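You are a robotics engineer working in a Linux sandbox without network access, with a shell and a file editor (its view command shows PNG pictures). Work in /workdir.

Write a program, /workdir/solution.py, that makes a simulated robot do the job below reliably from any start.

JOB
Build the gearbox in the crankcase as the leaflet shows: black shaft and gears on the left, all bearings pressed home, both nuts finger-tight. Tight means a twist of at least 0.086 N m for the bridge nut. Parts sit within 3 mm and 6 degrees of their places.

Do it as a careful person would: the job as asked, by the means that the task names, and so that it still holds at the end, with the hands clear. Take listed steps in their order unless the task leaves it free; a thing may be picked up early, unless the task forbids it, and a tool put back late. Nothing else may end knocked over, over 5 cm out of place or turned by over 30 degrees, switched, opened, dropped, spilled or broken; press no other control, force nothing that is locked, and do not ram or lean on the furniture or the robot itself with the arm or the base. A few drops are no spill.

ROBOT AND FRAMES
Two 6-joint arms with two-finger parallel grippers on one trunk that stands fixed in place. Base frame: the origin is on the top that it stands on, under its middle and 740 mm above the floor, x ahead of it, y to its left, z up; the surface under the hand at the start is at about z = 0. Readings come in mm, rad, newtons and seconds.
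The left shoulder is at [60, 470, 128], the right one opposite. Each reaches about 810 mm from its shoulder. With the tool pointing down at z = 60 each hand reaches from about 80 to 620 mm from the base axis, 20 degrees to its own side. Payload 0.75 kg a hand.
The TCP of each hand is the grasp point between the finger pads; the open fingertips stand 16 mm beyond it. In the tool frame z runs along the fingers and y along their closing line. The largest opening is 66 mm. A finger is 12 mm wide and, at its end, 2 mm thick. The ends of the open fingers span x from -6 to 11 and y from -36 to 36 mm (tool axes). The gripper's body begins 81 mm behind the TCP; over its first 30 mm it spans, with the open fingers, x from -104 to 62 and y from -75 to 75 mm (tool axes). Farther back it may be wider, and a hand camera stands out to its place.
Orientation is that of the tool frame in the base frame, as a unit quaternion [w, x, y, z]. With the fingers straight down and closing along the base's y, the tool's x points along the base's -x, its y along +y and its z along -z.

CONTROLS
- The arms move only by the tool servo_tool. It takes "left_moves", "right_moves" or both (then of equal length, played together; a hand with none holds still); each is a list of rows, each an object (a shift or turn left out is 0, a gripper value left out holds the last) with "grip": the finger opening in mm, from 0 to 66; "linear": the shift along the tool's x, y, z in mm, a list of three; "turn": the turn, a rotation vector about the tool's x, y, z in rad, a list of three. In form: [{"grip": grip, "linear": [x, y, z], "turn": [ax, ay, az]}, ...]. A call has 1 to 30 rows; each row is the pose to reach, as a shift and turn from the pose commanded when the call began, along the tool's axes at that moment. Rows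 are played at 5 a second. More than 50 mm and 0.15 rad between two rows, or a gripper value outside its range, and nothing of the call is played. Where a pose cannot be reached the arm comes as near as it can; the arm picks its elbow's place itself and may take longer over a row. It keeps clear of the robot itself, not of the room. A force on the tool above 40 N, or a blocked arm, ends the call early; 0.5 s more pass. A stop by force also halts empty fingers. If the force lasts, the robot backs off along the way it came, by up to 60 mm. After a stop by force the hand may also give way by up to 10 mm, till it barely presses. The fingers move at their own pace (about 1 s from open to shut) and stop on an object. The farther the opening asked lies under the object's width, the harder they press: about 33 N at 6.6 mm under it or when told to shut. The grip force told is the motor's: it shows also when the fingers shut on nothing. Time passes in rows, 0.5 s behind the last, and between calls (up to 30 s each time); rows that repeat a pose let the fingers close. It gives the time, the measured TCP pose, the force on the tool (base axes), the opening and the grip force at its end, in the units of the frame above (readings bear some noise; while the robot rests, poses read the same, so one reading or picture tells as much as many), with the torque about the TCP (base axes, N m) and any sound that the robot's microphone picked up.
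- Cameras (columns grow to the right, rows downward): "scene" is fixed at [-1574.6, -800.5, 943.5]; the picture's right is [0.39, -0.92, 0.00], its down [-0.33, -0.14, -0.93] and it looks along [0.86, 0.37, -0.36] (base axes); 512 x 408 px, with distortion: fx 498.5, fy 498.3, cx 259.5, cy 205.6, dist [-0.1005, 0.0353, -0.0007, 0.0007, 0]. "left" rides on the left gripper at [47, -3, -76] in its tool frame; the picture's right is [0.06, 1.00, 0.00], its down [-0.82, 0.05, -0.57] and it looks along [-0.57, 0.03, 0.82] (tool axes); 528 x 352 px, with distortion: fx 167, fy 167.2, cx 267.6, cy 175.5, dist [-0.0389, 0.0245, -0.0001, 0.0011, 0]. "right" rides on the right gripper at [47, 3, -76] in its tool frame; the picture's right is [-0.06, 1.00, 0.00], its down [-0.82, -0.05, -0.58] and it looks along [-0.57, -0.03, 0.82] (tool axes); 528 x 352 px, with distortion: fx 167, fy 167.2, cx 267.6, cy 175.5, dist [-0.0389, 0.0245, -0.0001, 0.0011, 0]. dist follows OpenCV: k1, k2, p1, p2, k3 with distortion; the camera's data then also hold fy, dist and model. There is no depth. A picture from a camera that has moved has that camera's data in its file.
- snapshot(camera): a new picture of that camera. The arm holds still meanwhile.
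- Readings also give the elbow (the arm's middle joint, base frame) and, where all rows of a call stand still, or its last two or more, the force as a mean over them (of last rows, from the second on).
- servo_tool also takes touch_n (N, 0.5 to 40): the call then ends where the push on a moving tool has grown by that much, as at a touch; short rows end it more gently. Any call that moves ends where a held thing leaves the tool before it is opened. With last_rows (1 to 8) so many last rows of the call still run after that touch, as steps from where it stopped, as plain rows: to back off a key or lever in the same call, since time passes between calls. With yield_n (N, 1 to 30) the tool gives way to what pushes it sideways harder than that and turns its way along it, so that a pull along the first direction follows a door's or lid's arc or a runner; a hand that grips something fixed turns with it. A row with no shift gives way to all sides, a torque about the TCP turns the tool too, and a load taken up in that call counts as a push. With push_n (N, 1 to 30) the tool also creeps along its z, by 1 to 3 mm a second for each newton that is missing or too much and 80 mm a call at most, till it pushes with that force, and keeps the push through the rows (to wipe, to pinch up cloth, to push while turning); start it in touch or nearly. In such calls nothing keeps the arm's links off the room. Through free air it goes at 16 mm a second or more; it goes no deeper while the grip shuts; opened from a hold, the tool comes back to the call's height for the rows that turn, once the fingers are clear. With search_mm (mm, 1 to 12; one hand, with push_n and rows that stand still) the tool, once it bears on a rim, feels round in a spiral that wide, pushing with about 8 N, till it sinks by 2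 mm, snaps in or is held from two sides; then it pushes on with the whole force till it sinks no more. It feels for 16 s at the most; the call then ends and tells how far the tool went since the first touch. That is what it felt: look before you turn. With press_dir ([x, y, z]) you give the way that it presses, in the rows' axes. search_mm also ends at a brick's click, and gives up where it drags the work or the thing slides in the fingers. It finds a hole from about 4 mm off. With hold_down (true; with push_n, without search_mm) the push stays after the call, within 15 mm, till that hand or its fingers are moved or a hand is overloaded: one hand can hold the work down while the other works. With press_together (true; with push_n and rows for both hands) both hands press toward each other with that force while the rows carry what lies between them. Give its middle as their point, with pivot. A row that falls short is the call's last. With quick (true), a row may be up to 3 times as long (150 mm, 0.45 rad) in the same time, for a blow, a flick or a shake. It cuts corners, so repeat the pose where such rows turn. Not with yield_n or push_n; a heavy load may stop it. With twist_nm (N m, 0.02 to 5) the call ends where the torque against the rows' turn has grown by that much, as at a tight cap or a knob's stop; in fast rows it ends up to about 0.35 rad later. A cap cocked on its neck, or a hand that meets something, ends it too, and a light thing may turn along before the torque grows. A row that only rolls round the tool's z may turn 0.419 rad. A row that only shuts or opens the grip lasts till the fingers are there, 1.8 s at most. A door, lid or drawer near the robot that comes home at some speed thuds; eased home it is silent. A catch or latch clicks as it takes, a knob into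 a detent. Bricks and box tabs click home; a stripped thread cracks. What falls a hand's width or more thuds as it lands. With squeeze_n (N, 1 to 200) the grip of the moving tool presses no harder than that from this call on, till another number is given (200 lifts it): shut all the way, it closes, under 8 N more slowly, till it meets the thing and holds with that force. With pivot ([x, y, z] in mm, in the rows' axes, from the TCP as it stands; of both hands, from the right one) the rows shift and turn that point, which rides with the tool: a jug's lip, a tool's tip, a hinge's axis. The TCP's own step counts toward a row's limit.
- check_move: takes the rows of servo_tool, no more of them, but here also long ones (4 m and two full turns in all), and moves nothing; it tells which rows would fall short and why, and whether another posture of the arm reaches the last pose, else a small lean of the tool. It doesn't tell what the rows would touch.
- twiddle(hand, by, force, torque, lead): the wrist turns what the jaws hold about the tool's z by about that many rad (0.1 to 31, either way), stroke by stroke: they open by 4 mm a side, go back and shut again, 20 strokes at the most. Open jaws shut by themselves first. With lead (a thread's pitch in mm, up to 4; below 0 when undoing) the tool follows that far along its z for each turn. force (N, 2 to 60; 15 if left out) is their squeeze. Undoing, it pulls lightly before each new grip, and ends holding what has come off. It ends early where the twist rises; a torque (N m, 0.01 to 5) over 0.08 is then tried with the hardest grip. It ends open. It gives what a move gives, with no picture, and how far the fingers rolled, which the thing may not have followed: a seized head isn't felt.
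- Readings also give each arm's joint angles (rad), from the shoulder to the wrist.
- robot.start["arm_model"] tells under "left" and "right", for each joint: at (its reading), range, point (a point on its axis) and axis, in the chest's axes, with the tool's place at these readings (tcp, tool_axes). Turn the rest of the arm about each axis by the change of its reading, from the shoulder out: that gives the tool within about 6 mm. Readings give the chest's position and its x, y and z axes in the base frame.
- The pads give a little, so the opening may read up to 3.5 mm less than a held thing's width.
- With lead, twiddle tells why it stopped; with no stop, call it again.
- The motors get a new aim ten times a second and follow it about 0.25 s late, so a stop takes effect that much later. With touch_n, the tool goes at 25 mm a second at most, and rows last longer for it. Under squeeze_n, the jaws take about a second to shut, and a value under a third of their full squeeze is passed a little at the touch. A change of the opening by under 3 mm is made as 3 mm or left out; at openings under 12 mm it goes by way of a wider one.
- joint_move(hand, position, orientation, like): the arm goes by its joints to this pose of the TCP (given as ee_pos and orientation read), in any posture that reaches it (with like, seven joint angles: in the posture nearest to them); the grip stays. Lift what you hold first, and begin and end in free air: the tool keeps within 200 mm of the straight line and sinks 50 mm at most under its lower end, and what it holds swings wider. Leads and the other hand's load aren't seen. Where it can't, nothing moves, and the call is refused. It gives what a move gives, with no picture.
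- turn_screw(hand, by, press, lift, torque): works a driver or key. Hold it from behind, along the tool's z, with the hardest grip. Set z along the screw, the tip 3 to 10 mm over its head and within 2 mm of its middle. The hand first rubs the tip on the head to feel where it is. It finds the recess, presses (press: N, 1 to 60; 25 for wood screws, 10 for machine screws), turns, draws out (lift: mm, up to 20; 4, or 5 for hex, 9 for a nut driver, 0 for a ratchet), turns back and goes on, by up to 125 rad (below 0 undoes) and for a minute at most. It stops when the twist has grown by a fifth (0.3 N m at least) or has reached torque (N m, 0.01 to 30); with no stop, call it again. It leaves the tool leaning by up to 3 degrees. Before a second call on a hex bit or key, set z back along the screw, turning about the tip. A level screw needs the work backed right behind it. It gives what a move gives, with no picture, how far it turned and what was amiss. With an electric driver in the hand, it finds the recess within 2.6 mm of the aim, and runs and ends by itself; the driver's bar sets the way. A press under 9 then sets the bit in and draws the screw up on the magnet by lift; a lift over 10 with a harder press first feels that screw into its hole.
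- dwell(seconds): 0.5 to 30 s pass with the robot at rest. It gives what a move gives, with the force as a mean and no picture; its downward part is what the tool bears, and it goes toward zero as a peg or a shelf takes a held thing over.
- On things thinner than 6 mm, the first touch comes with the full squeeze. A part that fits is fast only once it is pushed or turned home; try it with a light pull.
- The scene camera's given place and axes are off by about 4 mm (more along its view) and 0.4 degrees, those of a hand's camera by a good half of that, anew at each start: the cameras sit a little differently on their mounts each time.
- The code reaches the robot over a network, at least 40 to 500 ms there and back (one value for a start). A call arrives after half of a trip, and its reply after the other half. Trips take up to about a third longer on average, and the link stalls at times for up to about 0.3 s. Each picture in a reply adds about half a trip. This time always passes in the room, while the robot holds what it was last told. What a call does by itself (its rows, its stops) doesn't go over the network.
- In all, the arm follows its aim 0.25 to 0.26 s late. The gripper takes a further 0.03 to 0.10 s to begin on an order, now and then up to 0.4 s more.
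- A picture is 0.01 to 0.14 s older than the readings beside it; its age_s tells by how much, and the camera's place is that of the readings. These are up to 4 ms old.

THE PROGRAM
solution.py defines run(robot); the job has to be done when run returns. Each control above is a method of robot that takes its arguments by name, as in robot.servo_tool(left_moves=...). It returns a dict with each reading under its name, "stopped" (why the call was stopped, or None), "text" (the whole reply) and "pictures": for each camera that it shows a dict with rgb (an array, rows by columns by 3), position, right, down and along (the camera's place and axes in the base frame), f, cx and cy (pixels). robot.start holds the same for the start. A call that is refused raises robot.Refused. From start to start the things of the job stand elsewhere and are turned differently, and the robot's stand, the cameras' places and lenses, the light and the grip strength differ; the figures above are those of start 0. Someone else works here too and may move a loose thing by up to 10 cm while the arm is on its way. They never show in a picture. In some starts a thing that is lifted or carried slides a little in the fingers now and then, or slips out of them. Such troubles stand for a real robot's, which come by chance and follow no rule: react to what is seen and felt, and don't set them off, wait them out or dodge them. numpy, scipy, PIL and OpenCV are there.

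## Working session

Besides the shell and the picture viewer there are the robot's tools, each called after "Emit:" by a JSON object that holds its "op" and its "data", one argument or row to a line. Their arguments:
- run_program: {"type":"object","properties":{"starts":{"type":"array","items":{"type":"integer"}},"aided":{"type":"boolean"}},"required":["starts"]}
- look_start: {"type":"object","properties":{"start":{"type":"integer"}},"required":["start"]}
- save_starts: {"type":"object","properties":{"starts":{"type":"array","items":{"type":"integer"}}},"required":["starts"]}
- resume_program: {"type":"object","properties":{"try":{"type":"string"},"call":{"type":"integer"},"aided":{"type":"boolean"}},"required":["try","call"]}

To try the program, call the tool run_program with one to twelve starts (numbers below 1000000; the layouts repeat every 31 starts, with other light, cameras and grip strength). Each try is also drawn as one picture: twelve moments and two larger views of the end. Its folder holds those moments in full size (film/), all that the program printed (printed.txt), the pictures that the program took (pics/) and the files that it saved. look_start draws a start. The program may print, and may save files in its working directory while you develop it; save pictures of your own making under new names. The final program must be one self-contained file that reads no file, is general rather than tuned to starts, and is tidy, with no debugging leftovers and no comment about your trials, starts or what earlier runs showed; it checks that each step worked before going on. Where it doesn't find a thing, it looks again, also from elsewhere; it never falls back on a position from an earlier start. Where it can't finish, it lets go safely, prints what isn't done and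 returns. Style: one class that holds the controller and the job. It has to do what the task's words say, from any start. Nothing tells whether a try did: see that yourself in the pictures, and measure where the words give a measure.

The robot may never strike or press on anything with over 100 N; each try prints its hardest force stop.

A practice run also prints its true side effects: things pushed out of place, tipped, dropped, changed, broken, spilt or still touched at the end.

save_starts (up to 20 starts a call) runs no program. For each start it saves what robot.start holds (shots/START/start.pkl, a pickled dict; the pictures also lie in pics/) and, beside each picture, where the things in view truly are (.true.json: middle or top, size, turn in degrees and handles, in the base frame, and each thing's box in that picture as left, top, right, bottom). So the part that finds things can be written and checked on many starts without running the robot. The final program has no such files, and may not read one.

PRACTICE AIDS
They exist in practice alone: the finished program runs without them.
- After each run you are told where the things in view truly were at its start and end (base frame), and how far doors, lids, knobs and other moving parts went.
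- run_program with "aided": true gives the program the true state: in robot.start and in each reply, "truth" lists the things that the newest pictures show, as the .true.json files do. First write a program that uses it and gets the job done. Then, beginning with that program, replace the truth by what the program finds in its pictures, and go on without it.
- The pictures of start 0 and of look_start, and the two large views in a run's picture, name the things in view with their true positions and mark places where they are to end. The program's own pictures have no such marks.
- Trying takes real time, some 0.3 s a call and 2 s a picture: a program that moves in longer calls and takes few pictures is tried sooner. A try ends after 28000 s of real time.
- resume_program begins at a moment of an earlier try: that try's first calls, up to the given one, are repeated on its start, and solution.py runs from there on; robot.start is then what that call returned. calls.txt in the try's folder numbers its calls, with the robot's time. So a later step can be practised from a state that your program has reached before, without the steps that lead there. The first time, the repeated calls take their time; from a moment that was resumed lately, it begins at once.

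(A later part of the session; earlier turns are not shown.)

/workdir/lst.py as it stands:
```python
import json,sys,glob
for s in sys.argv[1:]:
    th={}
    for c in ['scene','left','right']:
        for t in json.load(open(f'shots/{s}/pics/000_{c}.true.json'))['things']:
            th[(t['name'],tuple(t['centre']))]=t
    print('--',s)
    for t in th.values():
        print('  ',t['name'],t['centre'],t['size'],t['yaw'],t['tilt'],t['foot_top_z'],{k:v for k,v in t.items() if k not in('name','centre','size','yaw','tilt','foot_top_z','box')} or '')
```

View /workdir/v/s10.png

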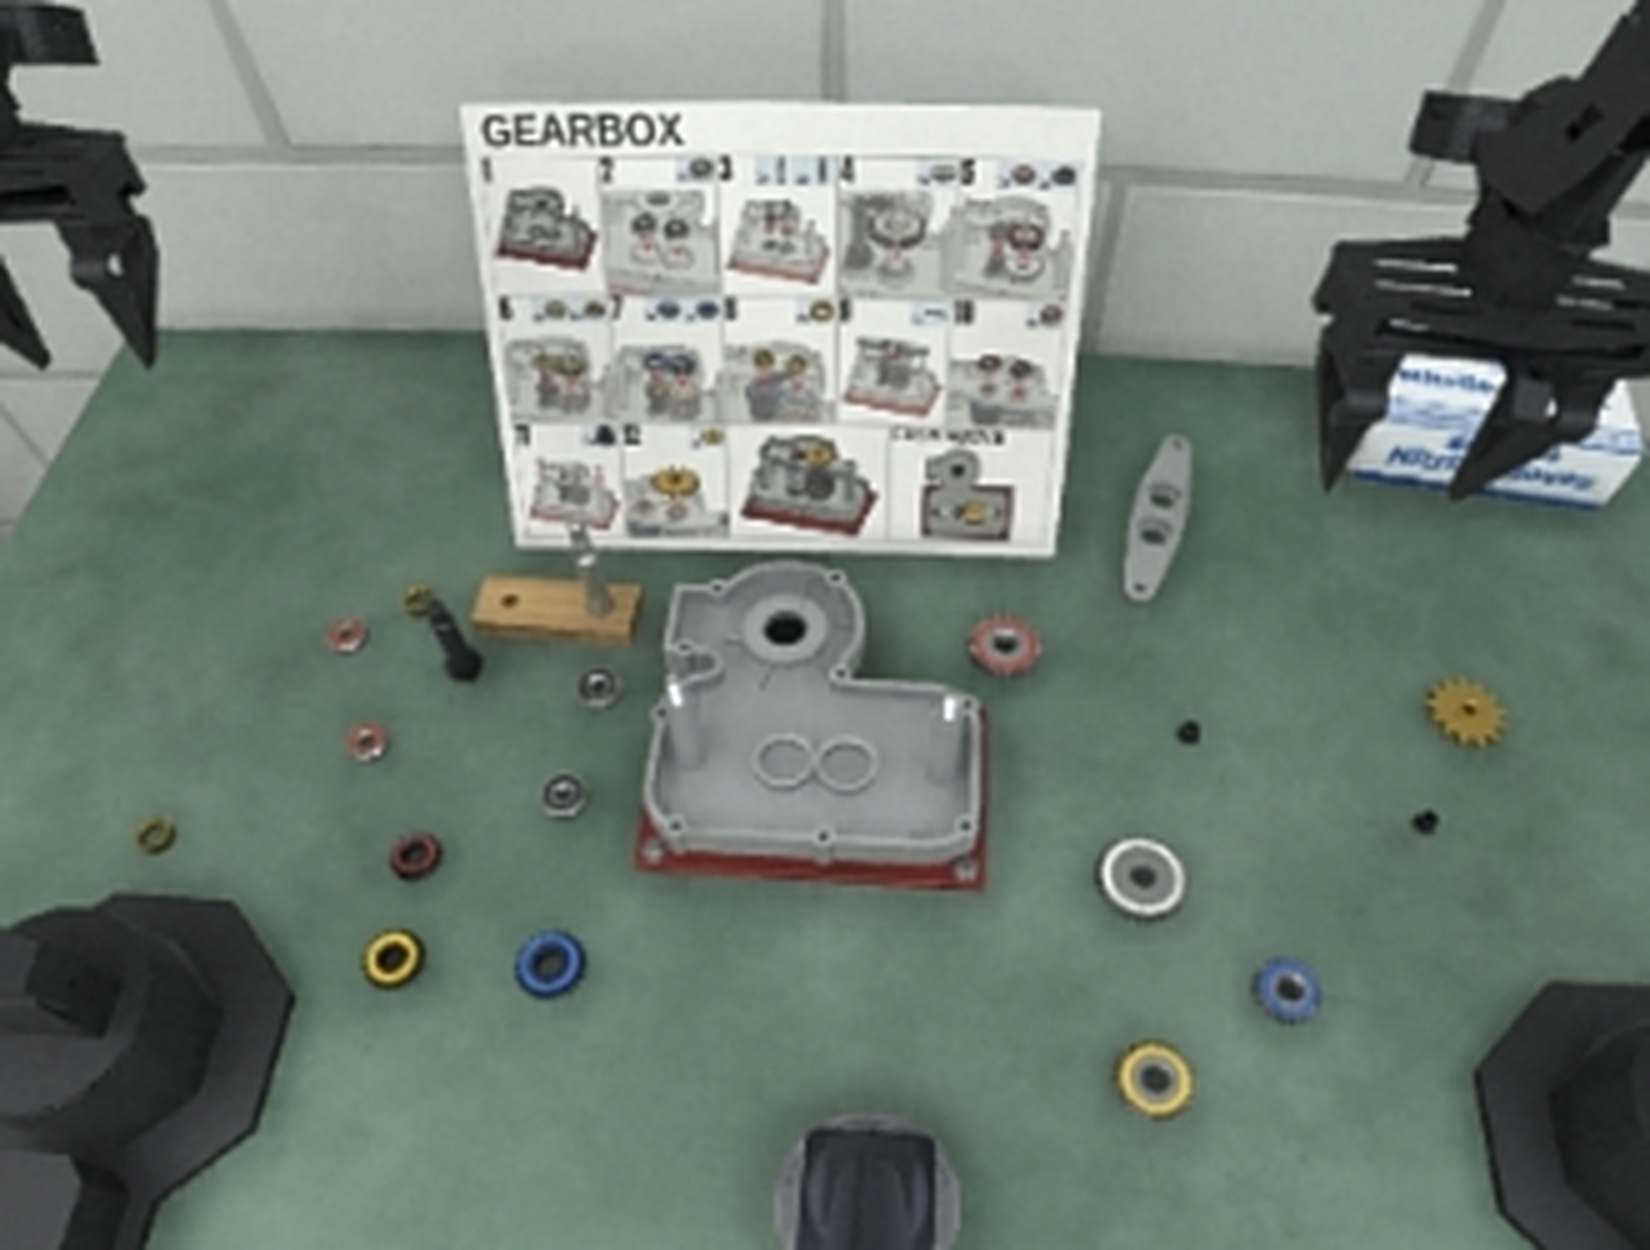

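```bash
cd /workdir; cat > solution.py <<'E'
import numpy as np, time, os, pickle
from scipy.spatial.transform import Rotation as Rot
def Rq(q): return Rot.from_quat([q[1],q[2],q[3],q[0]]).as_matrix()
DOWN=np.diag([-1.,1,-1])
def rz(a): return Rot.from_euler('z',a,degrees=True).as_matrix()
def ry(a): return Rot.from_euler('y',a,degrees=True).as_matrix()
class C:
    def __init__(s,robot): s.r=robot; s.last=robot.start; s.log=[]
    def pose(s,h): return np.array(s.last[h+'_ee_pos']),Rq(s.last[h+'_orientation'])
    def go(s,h,p,R,grip=None,**kw):
        p0,R0=s.pose(h); d=R0.T@(np.array(p)-p0); w=Rot.from_matrix(R0.T@R).as_rotvec()
        n=int(max(np.linalg.norm(d)/30,np.linalg.norm(w)/0.12))+1
        rows=[dict(linear=(d*k/n).tolist(),turn=(w*k/n).tolist()) for k in range(1,n+1)]
        if grip is not None:
            for r in rows: r['grip']=grip
        t=time.time()
        s.last=s.r.servo_tool(**{h+'_moves':rows},**kw)
        p1,R1=s.pose(h)
        print('go',h,np.round(p),'err',np.round(p1-p,1),np.round(np.degrees(Rot.from_matrix(R1@R.T).as_rotvec()),1),s.last['stopped'],'F',s.last[h+'_wrist_force'],'rt',round(time.time()-t,2),list(s.last.keys())[-4:])
    def snap(s,c):
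        t=time.time()
        r=s.r.snapshot(camera=c); s.log.append(r); print('snap',round(time.time()-t,2),list(r.keys())); return r
def run(robot):
    print(os.getcwd(),os.listdir('.'),os.path.exists('/workdir/lst.py'))
    print(robot.start['truth'])
    c=C(robot)
    c.go('right',[330,-380,280],DOWN)
    print(c.last['text'])
    c.go('left',[350,250,280],DOWN)
    for y,z in ((150,230),(50,230),(-50,230),(-50,150),(50,150),(150,150)):
        c.go('left',[480,y,z],ry(-75)@DOWN)
        r=c.snap('left')
    print(r['text'])
    c.go('left',[350,150,250],DOWN)
    c.go('left',[350,40,200],DOWN); c.snap('left')
    c.go('left',[300,40,130],ry(20)@DOWN); c.snap('left')
    pickle.dump(c.log,open('log.pkl','wb'))
E
```

```text
(no output)
```

Emit:
{"op": "run_program", "data": {
  "starts": [10],
  "aided": true
}}

```text
start 10: the program ran to its end; ended at 25 s after 19 calls; force stops 0; side effects: none; picture: runs/003_start10/film.png
truly, at the start (base frame, mm): main shaft middle [354.0, 311.0, 42.0], turned 119.0 degrees; output shaft middle [412.0, 221.0, 56.0], turned -92.0 degrees; white ringed silver gear middle [219.0, -167.0, 6.0], turned -88.0 degrees; red ringed black gear middle [204.0, 312.0, 6.0], turned 91.0 degrees; red ringed silver gear middle [401.0, -78.0, 6.0], turned -102.0 degrees; yellow ringed black gear middle [131.0, 308.0, 6.0], turned 60.0 degrees; yellow ringed silver gear middle [86.0, -167.0, 6.0], turned -108.0 degrees; blue ringed black gear middle [135.0, 206.0, 6.0], turned -47.0 degrees; blue ringed silver gear middle [147.0, -255.0, 6.0], turned -17.0 degrees; brass spacer middle [420.0, 367.0, 4.0], turned 89.0 degrees; brass spacer middle [208.0, 503.0, 4.0], turned 165.0 degrees; bearing bridge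 middle [541.0, -202.0, 5.0], turned 165.0 degrees; front sprocket middle [368.0, -415.0, 6.0], turned -142.0 degrees; large bearing middle [345.0, 212.0, 5.0], turned -71.0 degrees; large bearing middle [256.0, 221.0, 5.0], turned 83.0 degrees; small bearing middle [292.0, 371.0, 4.0], turned -73.0 degrees
truly, at the end (base frame, mm): main shaft middle [354.0, 311.0, 42.0], turned 119.0 degrees; output shaft middle [412.0, 221.0, 56.0], turned -92.0 degrees; white ringed silver gear middle [219.0, -167.0, 6.0], turned -88.0 degrees; red ringed black gear middle [204.0, 312.0, 6.0], turned 91.0 degrees; red ringed silver gear middle [401.0, -78.0, 6.0], turned -102.0 degrees; yellow ringed black gear middle [131.0, 308.0, 6.0], turned 60.0 degrees; yellow ringed silver gear middle [86.0, -167.0, 6.0], turned -108.0 degrees; blue ringed black gear middle [135.0, 206.0, 6.0], turned -47.0 degrees; blue ringed silver gear middle [147.0, -255.0, 6.0], turned -17.0 degrees; brass spacer middle [420.0, 367.0, 4.0], turned 89.0 degrees; brass spacer middle [208.0, 503.0, 4.0], turned 165.0 degrees; bearing bridge middle [541.0, -202.0, 5.0], turned 165.0 degrees; front sprocket middle [368.0, -415.0, 6.0], turned -142.0 degrees; large bearing middle [345.0, 212.0, 5.0], turned -71.0 degrees; large bearing middle [256.0, 221.0, 5.0], turned 83.0 degrees; small bearing middle [292.0, 371.0, 4.0], turned -73.0 degrees
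2, 1.682, -0.003]
left_elbow: [101.1, 470.1, 431.0]
right_ee_pos: [333.0, -377.5, 279.9]
right_orientation: [-0.003, 0.002, 1.0, 0.001]
right_wrist_force: [4.8, 1.9, 2.6]
right_torque: [0.03, -0.14, 0.01]
right_gripper_width: 66.0
right_grasp_force: 0.0
right_joint angles: [0.325, -0.22, 0.0, 1.637, 0.003, 1.73, 0.328]
right_elbow: [52.8, -471.9, 434.0]
right joints allow a turn about the tool's z of: [2.618, -3.316]
chest position: [-0.0, -0.1, 128.0]
chest axes: [[1.0, 0.0, 0.0], [0.0, 1.0, 0.0], [0.0, 0.0, 1.0]]
head pan, tilt: [0.068, 1.084]
go left [350 250 280] err [-1.3  1.5 -1. ] [ 0.5  0.2 -0.1] None F [-4.0, 3.5, -3.6] rt 1.28 ['chest axes', 'head pan, tilt', 'truth', 'pictures']
go left [480 150 230] err [2.1 0.1 3.8] [-0.7 -0.1  0.5] None F [1.1, -1.3, 1.9] rt 1.56 ['chest axes', 'head pan, tilt', 'truth', 'pictures']
snap 2.17 ['stopped', 'text', 'taken', 'truth', 'pictures']
go left [480  50 230] err [ 0.3  0.3 -5.7] [ 0.8 -0.2 -0.4] None F [-3.1, 7.1, -0.7] rt 0.99 ['chest axes', 'head pan, tilt', 'truth', 'pictures']
snap 0.49 ['stopped', 'text', 'taken', 'truth', 'pictures']
go left [480 -50 230] err [-1.3 -1.7 -0.1] [ 0.4 -0.2  0. ] None F [-4.5, 10.8, -2.4] rt 1.01 ['chest axes', 'head pan, tilt', 'truth', 'pictures']
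snap 0.52 ['stopped', 'text', 'taken', 'truth', 'pictures']
go left [480 -50 150] err [ 0.2 -1.3  4.8] [-0.3 -0.   0.2] None F [-0.4, -0.7, 1.5] rt 0.84 ['chest axes', 'head pan, tilt', 'truth', 'pictures']
snap 0.61 ['stopped', 'text', 'taken', 'truth', 'pictures']
go left [480  50 150] err [  1.2  -0.1 -17.3] [0.9 1.  0.3] None F [3.1, -7.1, -3.1] rt 0.92 ['chest axes', 'head pan, tilt', 'truth', 'pictures']
snap 0.49 ['stopped', 'text', 'taken', 'truth', 'pictures']
go left [480 150 150] err [ 1.6 -0.6  2.7] [-0.5 -0.2 -0.1] None F [3.3, -5.4, -2.8] rt 0.95 ['chest axes', 'head pan, tilt', 'truth', 'pictures']
snap 0.53 ['stopped', 'text', 'taken', 'truth', 'pictures']
taken
go left [350 150 250] err [-3.4  3.4  7. ] [-0.5 -1.1 -0.5] None F [-4.9, 4.2, -4.0] rt 1.66 ['chest axes', 'head pan, tilt', 'truth', 'pictures']
go left [350  40 200] err [ 0.8  2.6 -0.1] [0.5 0.1 0.1] None F [-5.0, 7.0, -4.6] rt 1.15 ['chest axes', 'head pan, tilt', 'truth', 'pictures']
snap 0.53 ['stopped', 'text', 'taken', 'truth', 'pictures']
go left [300  40 130] err [-1.5 -3.6  5.8] [-0.6 -0.4  0.1] None F [0.7, -0.1, 1.4] rt 0.9 ['chest axes', 'head pan, tilt', 'truth', 'pictures']
snap 0.48 ['stopped', 'text', 'taken', 'truth', 'pictures']
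```

```bash
cd /workdir; ls -R runs/003_start10 | head -70; head -c 6000 runs/003_start10/printed.txt; cat runs/003_start10/calls.txt | cut -c1-200
```

```text
runs/003_start10:
calls.txt
film
film.png
log.pkl
pics
printed.txt
solution.py

runs/003_start10/film:
00_0s.png
01_0s.png
02_7s.png
03_7s.png
04_7s.png
05_13s.png
06_13s.png
07_21s.png
08_21s.png
09_21s.png
10_25s.png
11_25s.png

runs/003_start10/pics:
000_left.json
000_left.png
000_right.json
000_right.png
000_scene.json
000_scene.png
005_left.json
005_left.png
007_left.json
007_left.png
009_left.json
009_left.png
012_left.json
012_left.png
014_left.json
014_left.png
016_left.json
016_left.png
020_left.json
020_left.png
022_left.json
022_left.png
/workdir/runs/003_start10 ['.link', 'solution.py', 'printed.txt', 'pics'] True
[{'name': 'main shaft', 'centre': [354.0, 311.0, 42.0], 'size': [28.0, 27.0, 83.0], 'yaw': 119.0, 'tilt': 0, 'foot_top_z': [0.0, 84.0]}, {'name': 'output shaft', 'centre': [412.0, 221.0, 56.0], 'size': [21.0, 21.0, 97.0], 'yaw': -92.0, 'tilt': 0, 'foot_top_z': [7.0, 104.0]}, {'name': 'white ringed silver gear', 'centre': [219.0, -167.0, 6.0], 'size': [61.0, 61.0, 12.0], 'yaw': -88.0, 'tilt': 0, 'foot_top_z': [0.0, 12.0]}, {'name': 'red ringed black gear', 'centre': [204.0, 312.0, 6.0], 'size': [35.0, 34.0, 12.0], 'yaw': 91.0, 'tilt': 0, 'foot_top_z': [0.0, 12.0]}, {'name': 'red ringed silver gear', 'centre': [401.0, -78.0, 6.0], 'size': [54.0, 54.0, 12.0], 'yaw': -102.0, 'tilt': 0, 'foot_top_z': [0.0, 12.0]}, {'name': 'yellow ringed black gear', 'centre': [131.0, 308.0, 6.0], 'size': [40.0, 40.0, 12.0], 'yaw': 60.0, 'tilt': 0, 'foot_top_z': [0.0, 12.0]}, {'name': 'yellow ringed silver gear', 'centre': [86.0, -167.0, 6.0], 'size': [49.0, 49.0, 12.0], 'yaw': -108.0, 'tilt': 0, 'foot_top_z': [0.0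, 12.0]}, {'name': 'blue ringed black gear', 'centre': [135.0, 206.0, 6.0], 'size': [45.0, 45.0, 12.0], 'yaw': -47.0, 'tilt': 0, 'foot_top_z': [0.0, 12.0]}, {'name': 'blue ringed silver gear', 'centre': [147.0, -255.0, 6.0], 'size': [43.0, 44.0, 12.0], 'yaw': -17.0, 'tilt': 0, 'foot_top_z': [0.0, 12.0]}, {'name': 'brass spacer', 'centre': [420.0, 367.0, 4.0], 'size': [24.0, 24.0, 8.0], 'yaw': 89.0, 'tilt': 0, 'foot_top_z': [0.0, 8.0]}, {'name': 'brass spacer', 'centre': [208.0, 503.0, 4.0], 'size': [24.0, 24.0, 8.0], 'yaw': 165.0, 'tilt': 0, 'foot_top_z': [0.0, 8.0]}, {'name': 'bearing bridge', 'centre': [541.0, -202.0, 5.0], 'size': [186.0, 41.0, 10.0], 'yaw': 165.0, 'tilt': 0, 'foot_top_z': [0.0, 10.0]}, {'name': 'front sprocket', 'centre': [368.0, -415.0, 6.0], 'size': [59.0, 59.0, 12.0], 'yaw': -142.0, 'tilt': 0, 'foot_top_z': [0.0, 12.0]}, {'name': 'large bearing', 'centre': [345.0, 212.0, 5.0], 'size': [32.0, 32.0, 10.0], 'yaw': -71.0, 'tilt': 0, 'foot_top_z': [0.0, 10.0]}, {'name': 'large bearing', 'centre': [256.0, 221.0, 5.0], 'size': [32.0, 32.0, 10.0], 'yaw': 83.0, 'tilt': 0, 'foot_top_z': [0.0, 10.0]}, {'name': 'small bearing', 'centre': [292.0, 371.0, 4.0], 'size': [28.0, 28.0, 8.0], 'yaw': -73.0, 'tilt': 0, 'foot_top_z': [0.0, 8.0]}]
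go right [ 330 -380  280] err [ 3.   2.5 -0.1] [ 0.1  0.3 -0.2] None F [4.8, 1.9, 2.6] rt 0.9 ['chest axes', 'head pan, tilt', 'truth', 'pictures']
t: 1.7
left_ee_pos: [396.4, 470.7, 260.1]
left_orientation: [-0.007, 0.0, 1.0, -0.001]
left_wrist_force: [1.1, -0.1, 1.0]
left_torque: [-0.04, 0.09, -0.02]
left_gripper_width: 66.0
left_grasp_force: 0.1
left_joint angles: [-0.003, -0.061, 0.0, 1.536, 0.002, 1.682, -0.003]
left_elbow: [101.1, 470.1, 431.0]
right_ee_pos: [333.0, -377.5, 279.9]
right_orientation: [-0.003, 0.002, 1.0, 0.001]
right_wrist_force: [4.8, 1.9, 2.6]
right_torque: [0.03, -0.14, 0.01]
right_gripper_width: 66.0
right_grasp_force: 0.0
right_joint angles: [0.325, -0.22, 0.0, 1.637, 0.003, 1.73, 0.328]
right_elbow: [52.8, -471.9, 434.0]
right joints allow a turn about the tool's z of: [2.618, -3.316]
chest position: [-0.0, -0.1, 128.0]
chest axes: [[1.0, 0.0, 0.0], [0.0, 1.0, 0.0], [0.0, 0.0, 1.0]]
head pan, tilt: [0.068, 1.084]
go left [350 250 280] err [-1.3  1.5 -1. ] [ 0.5  0.2 -0.1] None F [-4.0, 3.5, -3.6] rt 1.28 ['chest axes', 'head pan, tilt', 'truth', 'pictures']
go left [480 150 230] err [2.1 0.1 3.8] [-0.7 -0.1  0.5] None F [1.1, -1.3, 1.9] rt 1.56 ['chest axes', 'head pan, tilt', 'truth', 'pictures']
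snap 2.17 ['stopped', 'text', 'taken', 'truth', 'pictures']
go left [480  50 230] err [ 0.3  0.3 -5.7] [ 0.8 -0.2 -0.4] None F [-3.1, 7.1, -0.7] rt 0.99 ['chest axes', 'head pan, tilt', 'truth', 'pictures']
snap 0.49 ['stopped', 'text', 'taken', 'truth', 'pictures']
go left [480 -50 230] err [-1.3 -1.7 -0.1] [ 0.4 -0.2  0. ] None F [-4.5, 10.8, -2.4] rt 1.01 ['chest axes', 'head pan, tilt', 'truth', 'pictures']
snap 0.52 ['stopped', 'text', 'taken', 'truth', 'pictures']
go left [480 -50 150] err [ 0.2 -1.3  4.8] [-0.3 -0.   0.2] None F [-0.4, -0.7, 1.5] rt 0.84 ['chest axes', 'head pan, tilt', 'truth', 'pictures']
snap 0.61 ['stopped', 'text', 'taken', 'truth', 'pictures']
go left [480  50 150] err [  1.2  -0.1 -17.3] [0.9 1.  0.3] None F [3.1, -7.1, -3.1] rt 0.92 ['chest axes', 'head pan, tilt', 'truth', 'pictures']
snap 0.49 ['stopped', 'text', 'taken', 'truth', 'pictures']
go left [480 150 150] err [ 1.6 -0.6  2.7] [-0.5 -0.2 -0.1] None F [3.3, -5.4, -2.8] rt 0.95 ['chest axes', 'head pan, tilt', 'truth', 'pictures']
snap 0.53 ['stopped', 'text', 'taken', 'truth', 'pictures']
taken
go left [350 150 250] err [-3.4  3.4  7. ] [-0.5 -1.1 -0.5] None F [-4.9, 4.2, -4.0] rt 1.66 ['chest axes', 'head pan, tilt', 'truth', 'pictures']
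go left [350  40 200] err [ 0.8  2.6 -0.1] [0.5 0.1 0.1] None F [-5.0, 7.0, -4.6] rt 1.15 ['chest axes', 'head pan, tilt', 'truth', 'pictures']
snap 0.53 ['stopped', 'text', 'taken', 'truth', 'pictures']
go left [300  40 130] err [-1.5 -3.6  5.8] [-0.6 -0.4  0.1] None F [0.7, -0.1, 1.4] rt 0.9 ['chest axes', 'head pan, tilt', 'truth', 'pictures']
snap 0.48 ['stopped', 'text', 'taken', 'truth', 'pictures']
1 1.7 s servo_tool
2 4.1 s servo_tool
3 7.1 s servo_tool
4 7.4 s snapshot
5 9.2 s servo_tool
6 9.5 s snapshot
7 11.5 s servo_tool
8 11.8 s snapshot
9 13.3 s servo_tool
10 13.6 s snapshot
11 15.4 s servo_tool
12 15.7 s snapshot
13 17.5 s servo_tool
14 17.8 s snapshot
15 21.0 s servo_tool
16 22.8 s servo_tool
17 23.1 s snapshot
18 24.7 s servo_tool
19 25.0 s snapshot
```

View /workdir/runs/003_start10/film.png

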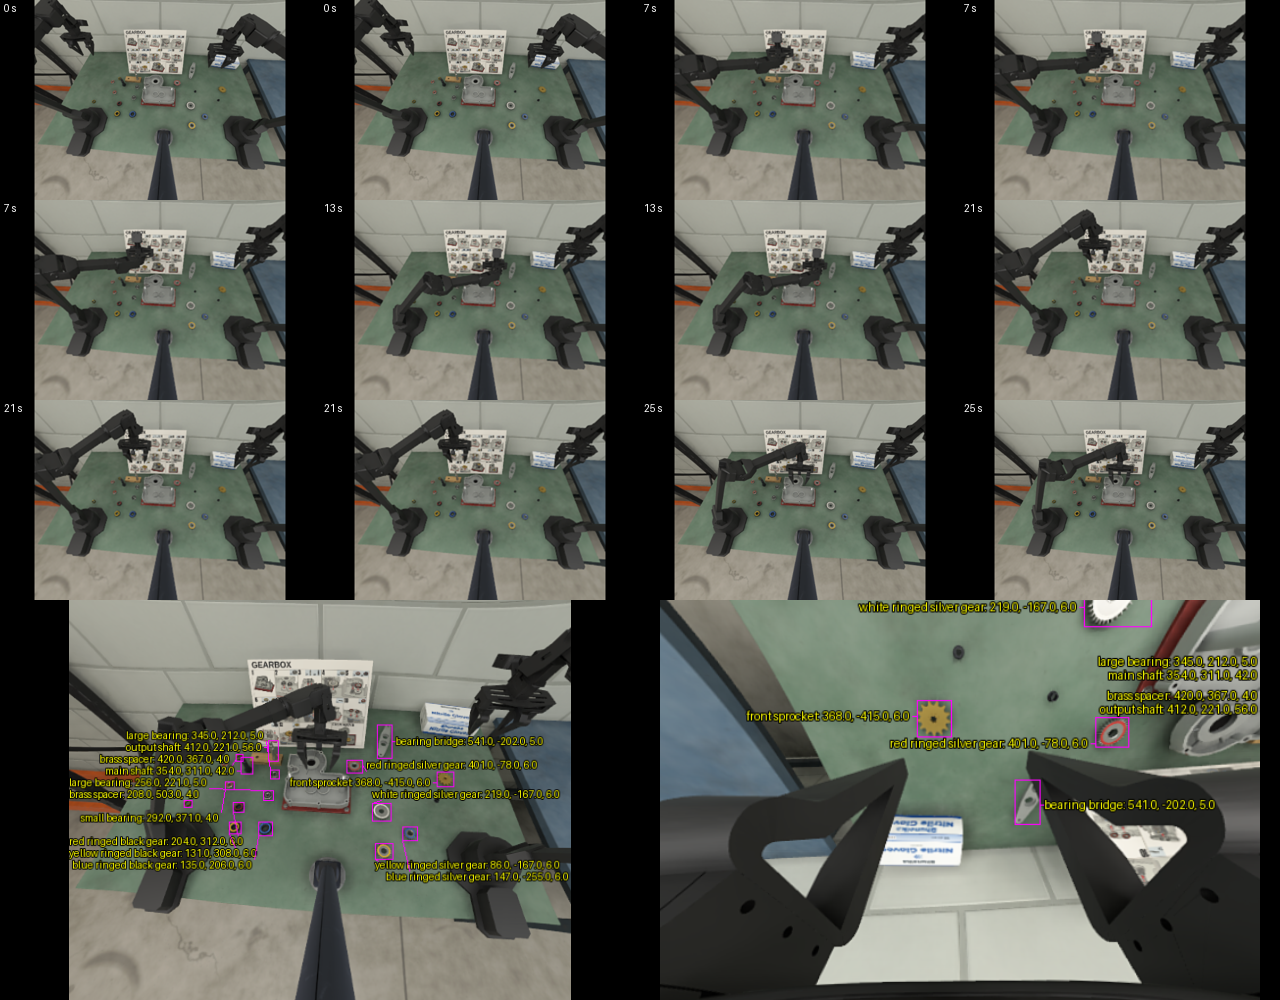

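```bash
cd /workdir; cat > mont.py <<'E'
import sys
from PIL import Image, ImageDraw
def mont(files,out,cols=3,scale=1.0,rot=False,crop=None,labels=None):
    ims=[Image.open(f).convert('RGB') if isinstance(f,str) else Image.fromarray(f) for f in files]
    if crop: ims=[i.crop(crop) for i in ims]
    if rot: ims=[i.rotate(180) for i in ims]
    ims=[i.resize((int(i.width*scale),int(i.height*scale)),Image.LANCZOS) for i in ims]
    w=max(i.width for i in ims);h=max(i.height for i in ims)
    W=Image.new('RGB',(w*min(cols,len(ims)),h*((len(ims)+cols-1)//cols)))
    d=ImageDraw.Draw(W)
    for k,i in enumerate(ims):
        W.paste(i,((k%cols)*w,(k//cols)*h))
        t=labels[k] if labels else (files[k].split('/')[-1][:-4] if isinstance(files[k],str) else str(k))
        d.text(((k%cols)*w+2,(k//cols)*h+2),t,fill=(255,0,255))
    W.save(out)
E
python3 -c "
from mont import *
import glob
mont(sorted(glob.glob('runs/003_start10/pics/0[0-2]*_left.png'))[1:],'v/a.png',cols=3,rot=True)"
```

```text
(no output)
```

View /workdir/v/a.png

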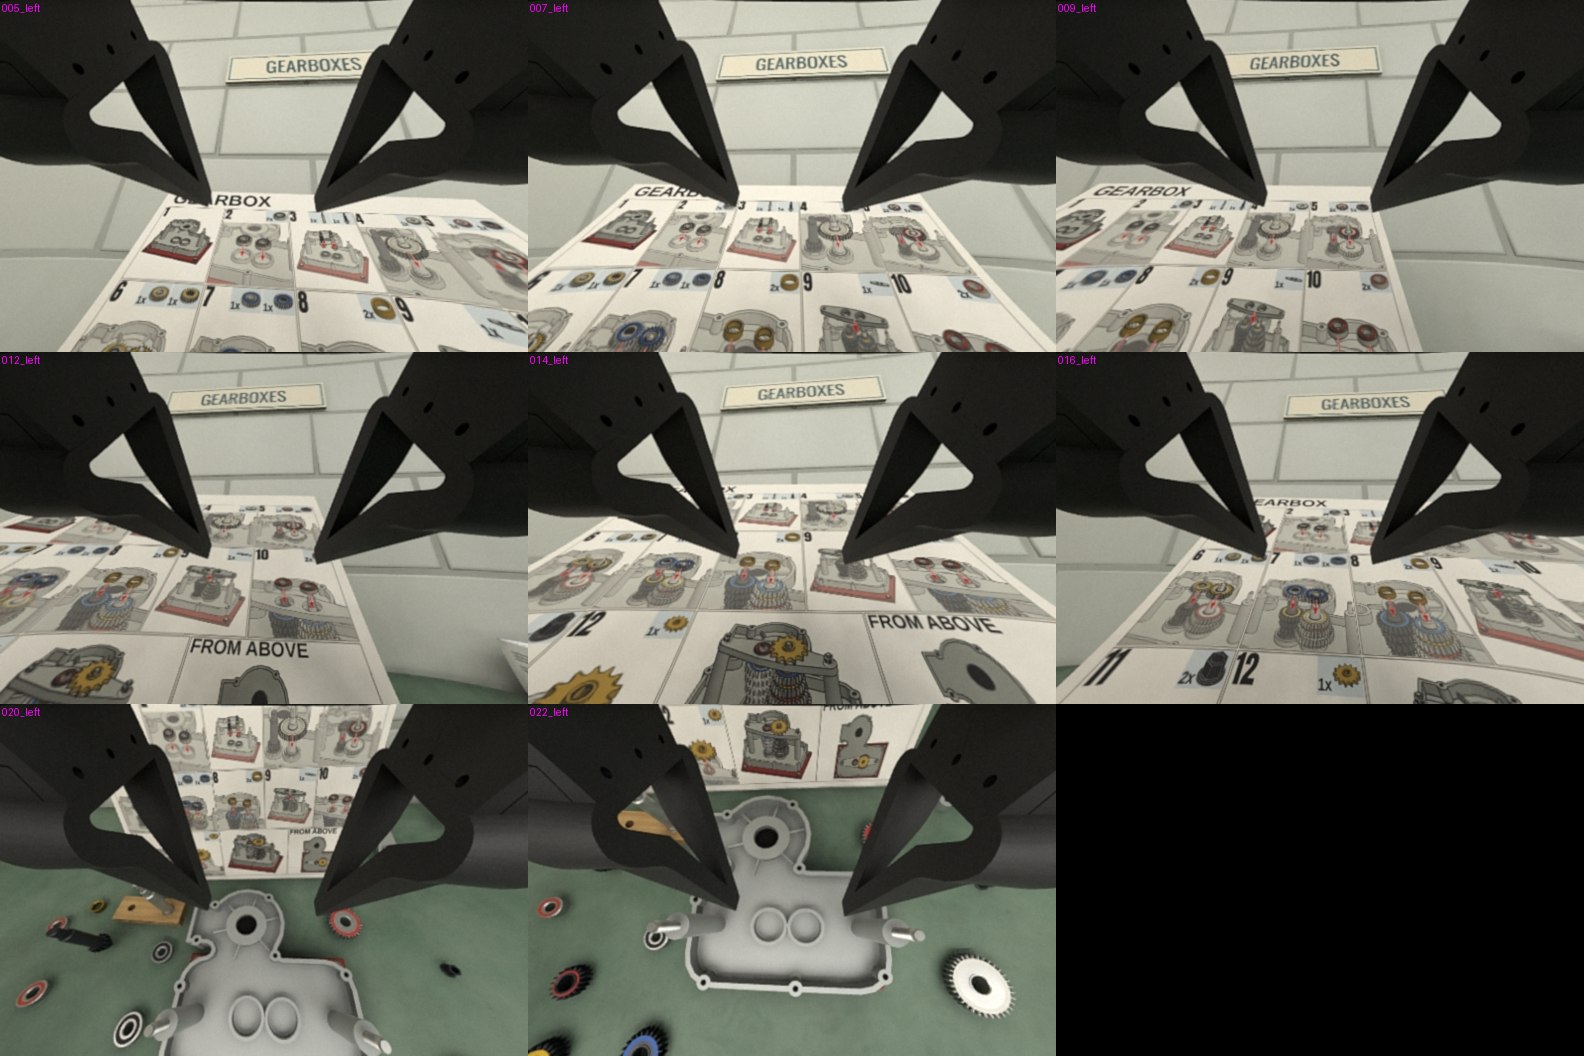

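```bash
cd /workdir; python3 - <<'E'
s=open('solution.py').read()
i=s.index('def run(')
s=s[:i]+'''def run(robot):
    c=C(robot)
    c.go('left',[350,250,280],DOWN)
    for x,z in ((530,215),(505,135),(485,75)):
      for y in (150,90,30,-30)[::(1 if x!=505 else -1)]:
        c.go('left',[x,y,z],ry(-50)@DOWN)
        c.go('left',[x,y,z],ry(-50)@DOWN)
        r=c.snap('left')
    c.go('left',[450,-30,200],ry(-30)@DOWN)
    c.go('left',[350,40,200],DOWN)
    pickle.dump(c.log,open('log.pkl','wb'))
'''
open('solution.py','w').write(s)
E
```

```text
(no output)
```

Emit:
{"op": "run_program", "data": {
  "starts": [10]
}}

```text
start 10: the program ran to its end; ended at 41 s after 39 calls; force stops 0; side effects: none; picture: runs/004_start10/film.png
truly, at the start (base frame, mm): main shaft middle [354.0, 311.0, 42.0], turned 119.0 degrees; output shaft middle [412.0, 221.0, 56.0], turned -92.0 degrees; white ringed silver gear middle [219.0, -167.0, 6.0], turned -88.0 degrees; red ringed black gear middle [204.0, 312.0, 6.0], turned 91.0 degrees; red ringed silver gear middle [401.0, -78.0, 6.0], turned -102.0 degrees; yellow ringed black gear middle [131.0, 308.0, 6.0], turned 60.0 degrees; yellow ringed silver gear middle [86.0, -167.0, 6.0], turned -108.0 degrees; blue ringed black gear middle [135.0, 206.0, 6.0], turned -47.0 degrees; blue ringed silver gear middle [147.0, -255.0, 6.0], turned -17.0 degrees; brass spacer middle [420.0, 367.0, 4.0], turned 89.0 degrees; brass spacer middle [208.0, 503.0, 4.0], turned 165.0 degrees; bearing bridge middle [541.0, -202.0, 5.0], turned 165.0 degrees; front sprocket middle [368.0, -415.0, 6.0], turned -142.0 degrees; large bearing middle [345.0, 212.0, 5.0], turned -71.0 degrees; large bearing middle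 [256.0, 221.0, 5.0], turned 83.0 degrees; small bearing middle [292.0, 371.0, 4.0], turned -73.0 degrees
truly, at the end (base frame, mm): main shaft middle [354.0, 311.0, 42.0], turned 119.0 degrees; output shaft middle [412.0, 221.0, 56.0], turned -92.0 degrees; white ringed silver gear middle [219.0, -167.0, 6.0], turned -88.0 degrees; red ringed black gear middle [204.0, 312.0, 6.0], turned 91.0 degrees; red ringed silver gear middle [401.0, -78.0, 6.0], turned -102.0 degrees; yellow ringed black gear middle [131.0, 308.0, 6.0], turned 60.0 degrees; yellow ringed silver gear middle [86.0, -167.0, 6.0], turned -108.0 degrees; blue ringed black gear middle [135.0, 206.0, 6.0], turned -47.0 degrees; blue ringed silver gear middle [147.0, -255.0, 6.0], turned -17.0 degrees; brass spacer middle [420.0, 367.0, 4.0], turned 89.0 degrees; brass spacer middle [208.0, 503.0, 4.0], turned 165.0 degrees; bearing bridge middle [541.0, -202.0, 5.0], turned 165.0 degrees; front sprocket middle [368.0, -415.0, 6.0], turned -142.0 degrees; large bearing middle [345.0, 212.0, 5.0], turned -71.0 degrees; large bearing middle [256.0, 221.0, 5.0], turned 83.0 degrees; small bearing middle [292.0, 371.0, 4.0], turned -73.0 degrees
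ext', 'taken', 'pictures']
go left [505  90 135] err [ 1.8 -1.4  0.2] [-0.2 -0.2 -0.2] None F [5.2, -7.4, -0.2] rt 0.95 ['chest position', 'chest axes', 'head pan, tilt', 'pictures']
go left [505  90 135] err [-0.1  0.4  0.6] [ 0.   0.1 -0.1] None F [5.0, -5.8, -1.4] rt 0.66 ['chest position', 'chest axes', 'head pan, tilt', 'pictures']
snap 0.7 ['stopped', 'text', 'taken', 'pictures']
go left [505 150 135] err [0.5 1.1 0.6] [-0.3  0.2  0.7] None F [5.6, -6.3, -0.9] rt 0.74 ['chest position', 'chest axes', 'head pan, tilt', 'pictures']
go left [505 150 135] err [0.4 1.8 0.6] [ 0.1 -0.4  0. ] None F [4.8, -6.0, -1.4] rt 0.57 ['chest position', 'chest axes', 'head pan, tilt', 'pictures']
snap 0.5 ['stopped', 'text', 'taken', 'pictures']
go left [485 150  75] err [ 1.1 -0.9 14.5] [-1.3 -0.9 -0.2] None F [0.5, -0.6, 3.0] rt 0.86 ['chest position', 'chest axes', 'head pan, tilt', 'pictures']
go left [485 150  75] err [-1.5  0.5 -2.6] [ 0.2  0.2 -0.1] None F [-1.7, 2.0, 1.9] rt 0.7 ['chest position', 'chest axes', 'head pan, tilt', 'pictures']
snap 0.65 ['stopped', 'text', 'taken', 'pictures']
go left [485  90  75] err [-3.2  0.1 -1.6] [ 0.5  0.4 -0.3] None F [-3.2, 5.7, 1.3] rt 0.91 ['chest position', 'chest axes', 'head pan, tilt', 'pictures']
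go left [485  90  75] err [-1.1 -0.4 -1.3] [ 0.2  0.3 -0.2] None F [-3.6, 4.8, 0.4] rt 0.57 ['chest position', 'chest axes', 'head pan, tilt', 'pictures']
snap 0.6 ['stopped', 'text', 'taken', 'pictures']
go left [485  30  75] err [ 1.7 -1.6 -0.8] [-0.1 -0.4 -0. ] None F [-2.9, 6.6, 1.0] rt 0.73 ['chest position', 'chest axes', 'head pan, tilt', 'pictures']
go left [485  30  75] err [ 2.  -2.1 -1.1] [-0.2 -0.3  0.1] None F [1.0, -1.3, -0.3] rt 0.61 ['chest position', 'chest axes', 'head pan, tilt', 'pictures']
snap 0.81 ['stopped', 'text', 'taken', 'pictures']
go left [485 -30  75] err [-1.9  0.2  1.9] [ 0.2  0.2 -0.3] None F [-4.7, 9.3, 0.6] rt 0.88 ['chest position', 'chest axes', 'head pan, tilt', 'pictures']
go left [485 -30  75] err [-0.6 -0.2  0.3] [0.1 0.3 0. ] None F [-6.1, 10.3, 0.7] rt 0.64 ['chest position', 'chest axes', 'head pan, tilt', 'pictures']
snap 0.6 ['stopped', 'text', 'taken', 'pictures']
go left [450 -30 200] err [ 10.3   2.4 -39.5] [ 0.3 -6.   0.1] None F [-3.0, 5.8, -0.6] rt 0.97 ['chest position', 'chest axes', 'head pan, tilt', 'pictures']
go left [350  40 200] err [ 1.9 -2.5 -6.9] [ 0.2 -0.1  0.1] None F [7.2, -11.7, 3.7] rt 1.08 ['chest position', 'chest axes', 'head pan, tilt', 'pictures']
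```

```bash
cd /workdir; python3 -c "
from mont import *
import glob
f=sorted(glob.glob('runs/004_start10/pics/*_left.png'))[1:]
f=f[:4]+f[4:8][::-1]+f[8:]
mont([f[i] for i in (0,1,3,4,5,7,8,9,11)],'v/a.png',cols=3,rot=True,crop=(90,0,440,230),scale=1.9)"
```

```text
(no output)
```

View /workdir/v/a.png

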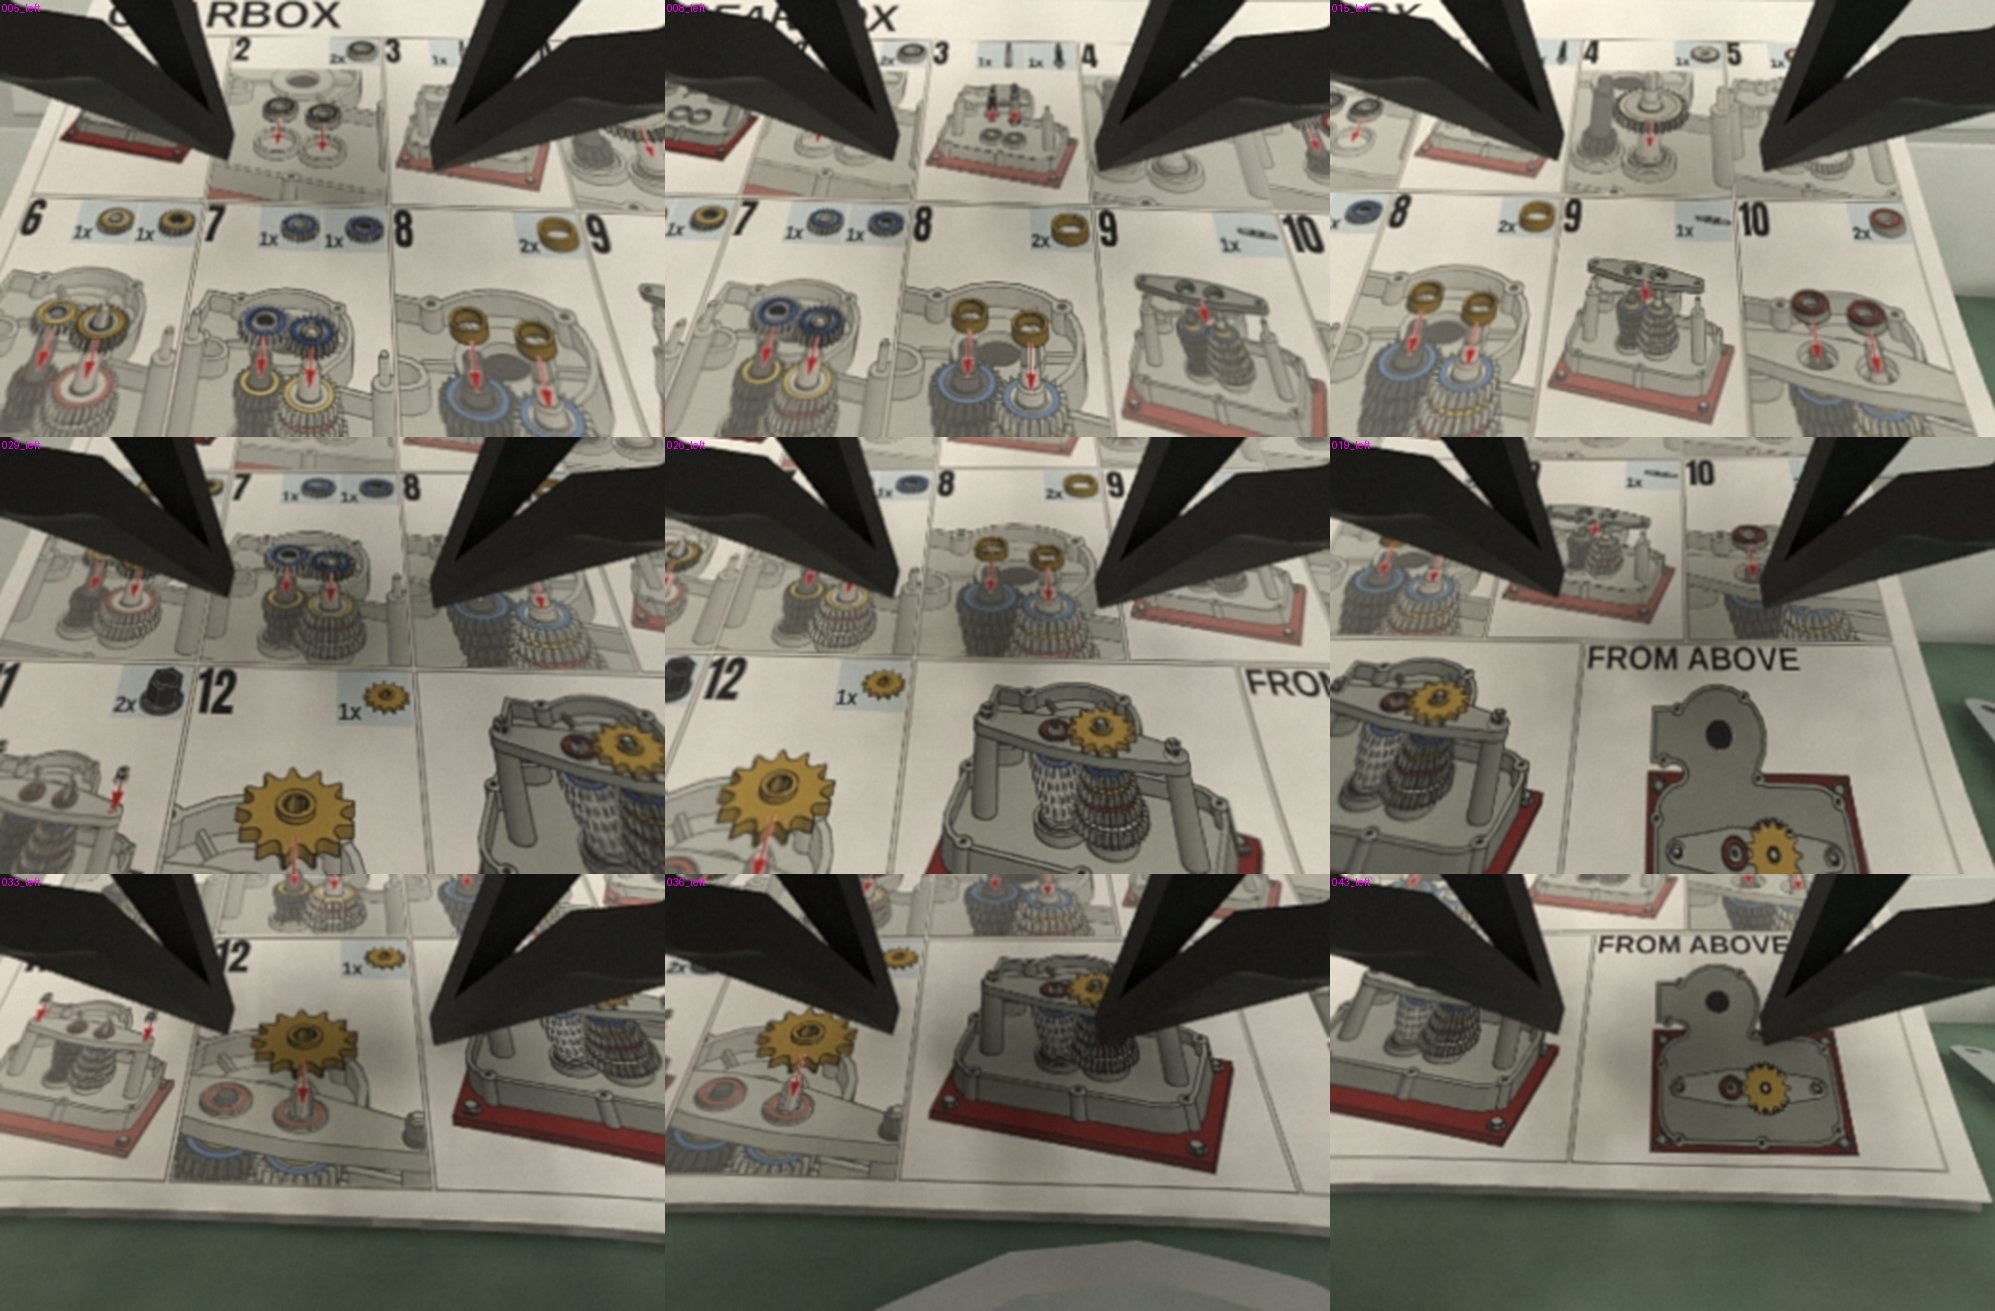

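```bash
cd /workdir
cat > dev0.py <<'E'
import numpy as np, time, os, pickle
from scipy.spatial.transform import Rotation as Rot
def Rq(q): return Rot.from_quat([q[1],q[2],q[3],q[0]]).as_matrix()
DOWN=np.diag([-1.,1,-1])
def rz(a): return Rot.from_euler('z',a,degrees=True).as_matrix()
def ry(a): return Rot.from_euler('y',a,degrees=True).as_matrix()
def rx(a): return Rot.from_euler('x',a,degrees=True).as_matrix()
class C:
    def __init__(s,robot): s.r=robot; s.last=robot.start; s.log=[]; s.f=open('log.txt','w')
    def p(s,*a): print(*a,file=s.f,flush=True)
    def pose(s,h): return np.array(s.last[h+'_ee_pos']),Rq(s.last[h+'_orientation'])
    def go(s,h,p,R,grip=None,hold=2,**kw):
        p0,R0=s.pose(h); d=R0.T@(np.array(p)-p0); w=Rot.from_matrix(R0.T@R).as_rotvec()
        n=int(max(np.linalg.norm(d)/30,np.linalg.norm(w)/0.13))+1
        rows=[dict(linear=(d*k/n).tolist(),turn=(w*k/n).tolist()) for k in list(range(1,n+1))+[n]*hold][:30]
        if grip is not None:
            for r in rows: r['grip']=grip
        s.last=s.r.servo_tool(**{h+'_moves':rows},**kw)
        p1,R1=s.pose(h)
        s.p('go',h,np.round(p),'err',np.round(p1-p,1),np.round(np.degrees(Rot.from_matrix(R1@R.T).as_rotvec()),1),s.last['stopped'],'F',s.last[h+'_wrist_force'])
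    def snap(s,c,tag=''):
        r=s.r.snapshot(camera=c)
        s.log.append(dict(tag=tag,hand=c,pic=dict(r['pictures'][c]),read={k:v for k,v in s.last.items() if k not in('pictures','text')},truth=r.get('truth')))
    def save(s): pickle.dump(dict(start={k:v for k,v in s.r.start.items() if k!='pictures'},log=s.log),open('log.pkl','wb'))
E
cat > solution.py <<'E'
import sys; sys.path.insert(0,'/workdir')
from dev0 import *
def run(robot):
    c=C(robot)
    T=robot.start['truth']
    pts=[(t['name'],t['centre']) for t in T]+[('nut',[290,-232,5]),('small bearing2',[385,430,5])]
    for h in ('left','right'):
        for n,p in pts:
            if (p[1]>40)!=(h=='left'): continue
            if 'shaft' in n:
                for a in (0,-90):
                    q=np.array([p[0],p[1],150])+rz(a)@[-30,0,0]
                    c.go(h,q+[0,0,30],rz(a)@DOWN);c.go(h,q-[0,0,20],rz(a)@DOWN);c.snap(h,n)
                    q=np.array([p[0],p[1],110])+rz(a)@[-35,0,0]
                    c.go(h,q+[0,0,30],rz(a)@ry(-40)@DOWN);c.go(h,q,rz(a)@ry(-40)@DOWN);c.snap(h,n)
                    c.go(h,q+[0,0,70],rz(a)@DOWN)
                continue
            R=rz(0)@DOWN
            c.go(h,[p[0]+10,p[1],150],R); c.snap(h,n+' hi')
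            c.go(h,[p[0]+10,p[1],50],R); c.go(h,[p[0]+10,p[1],42],R); c.snap(h,n)
            c.go(h,[p[0]+10,p[1],150],R)
        sg=1 if h=='left' else -1
        for a in (0,-45,-90,-135):
            for z in (200,140):
                for dx in (0,50):
                    R=rz(a*sg)@DOWN
                    c.go(h,np.array([280,38,z])+rz(a*sg)@[dx,0,0],R); c.snap(h,'case')
        c.go(h,[300,sg*350,250],DOWN)
    c.save()
E
```

```text
(no output)
```

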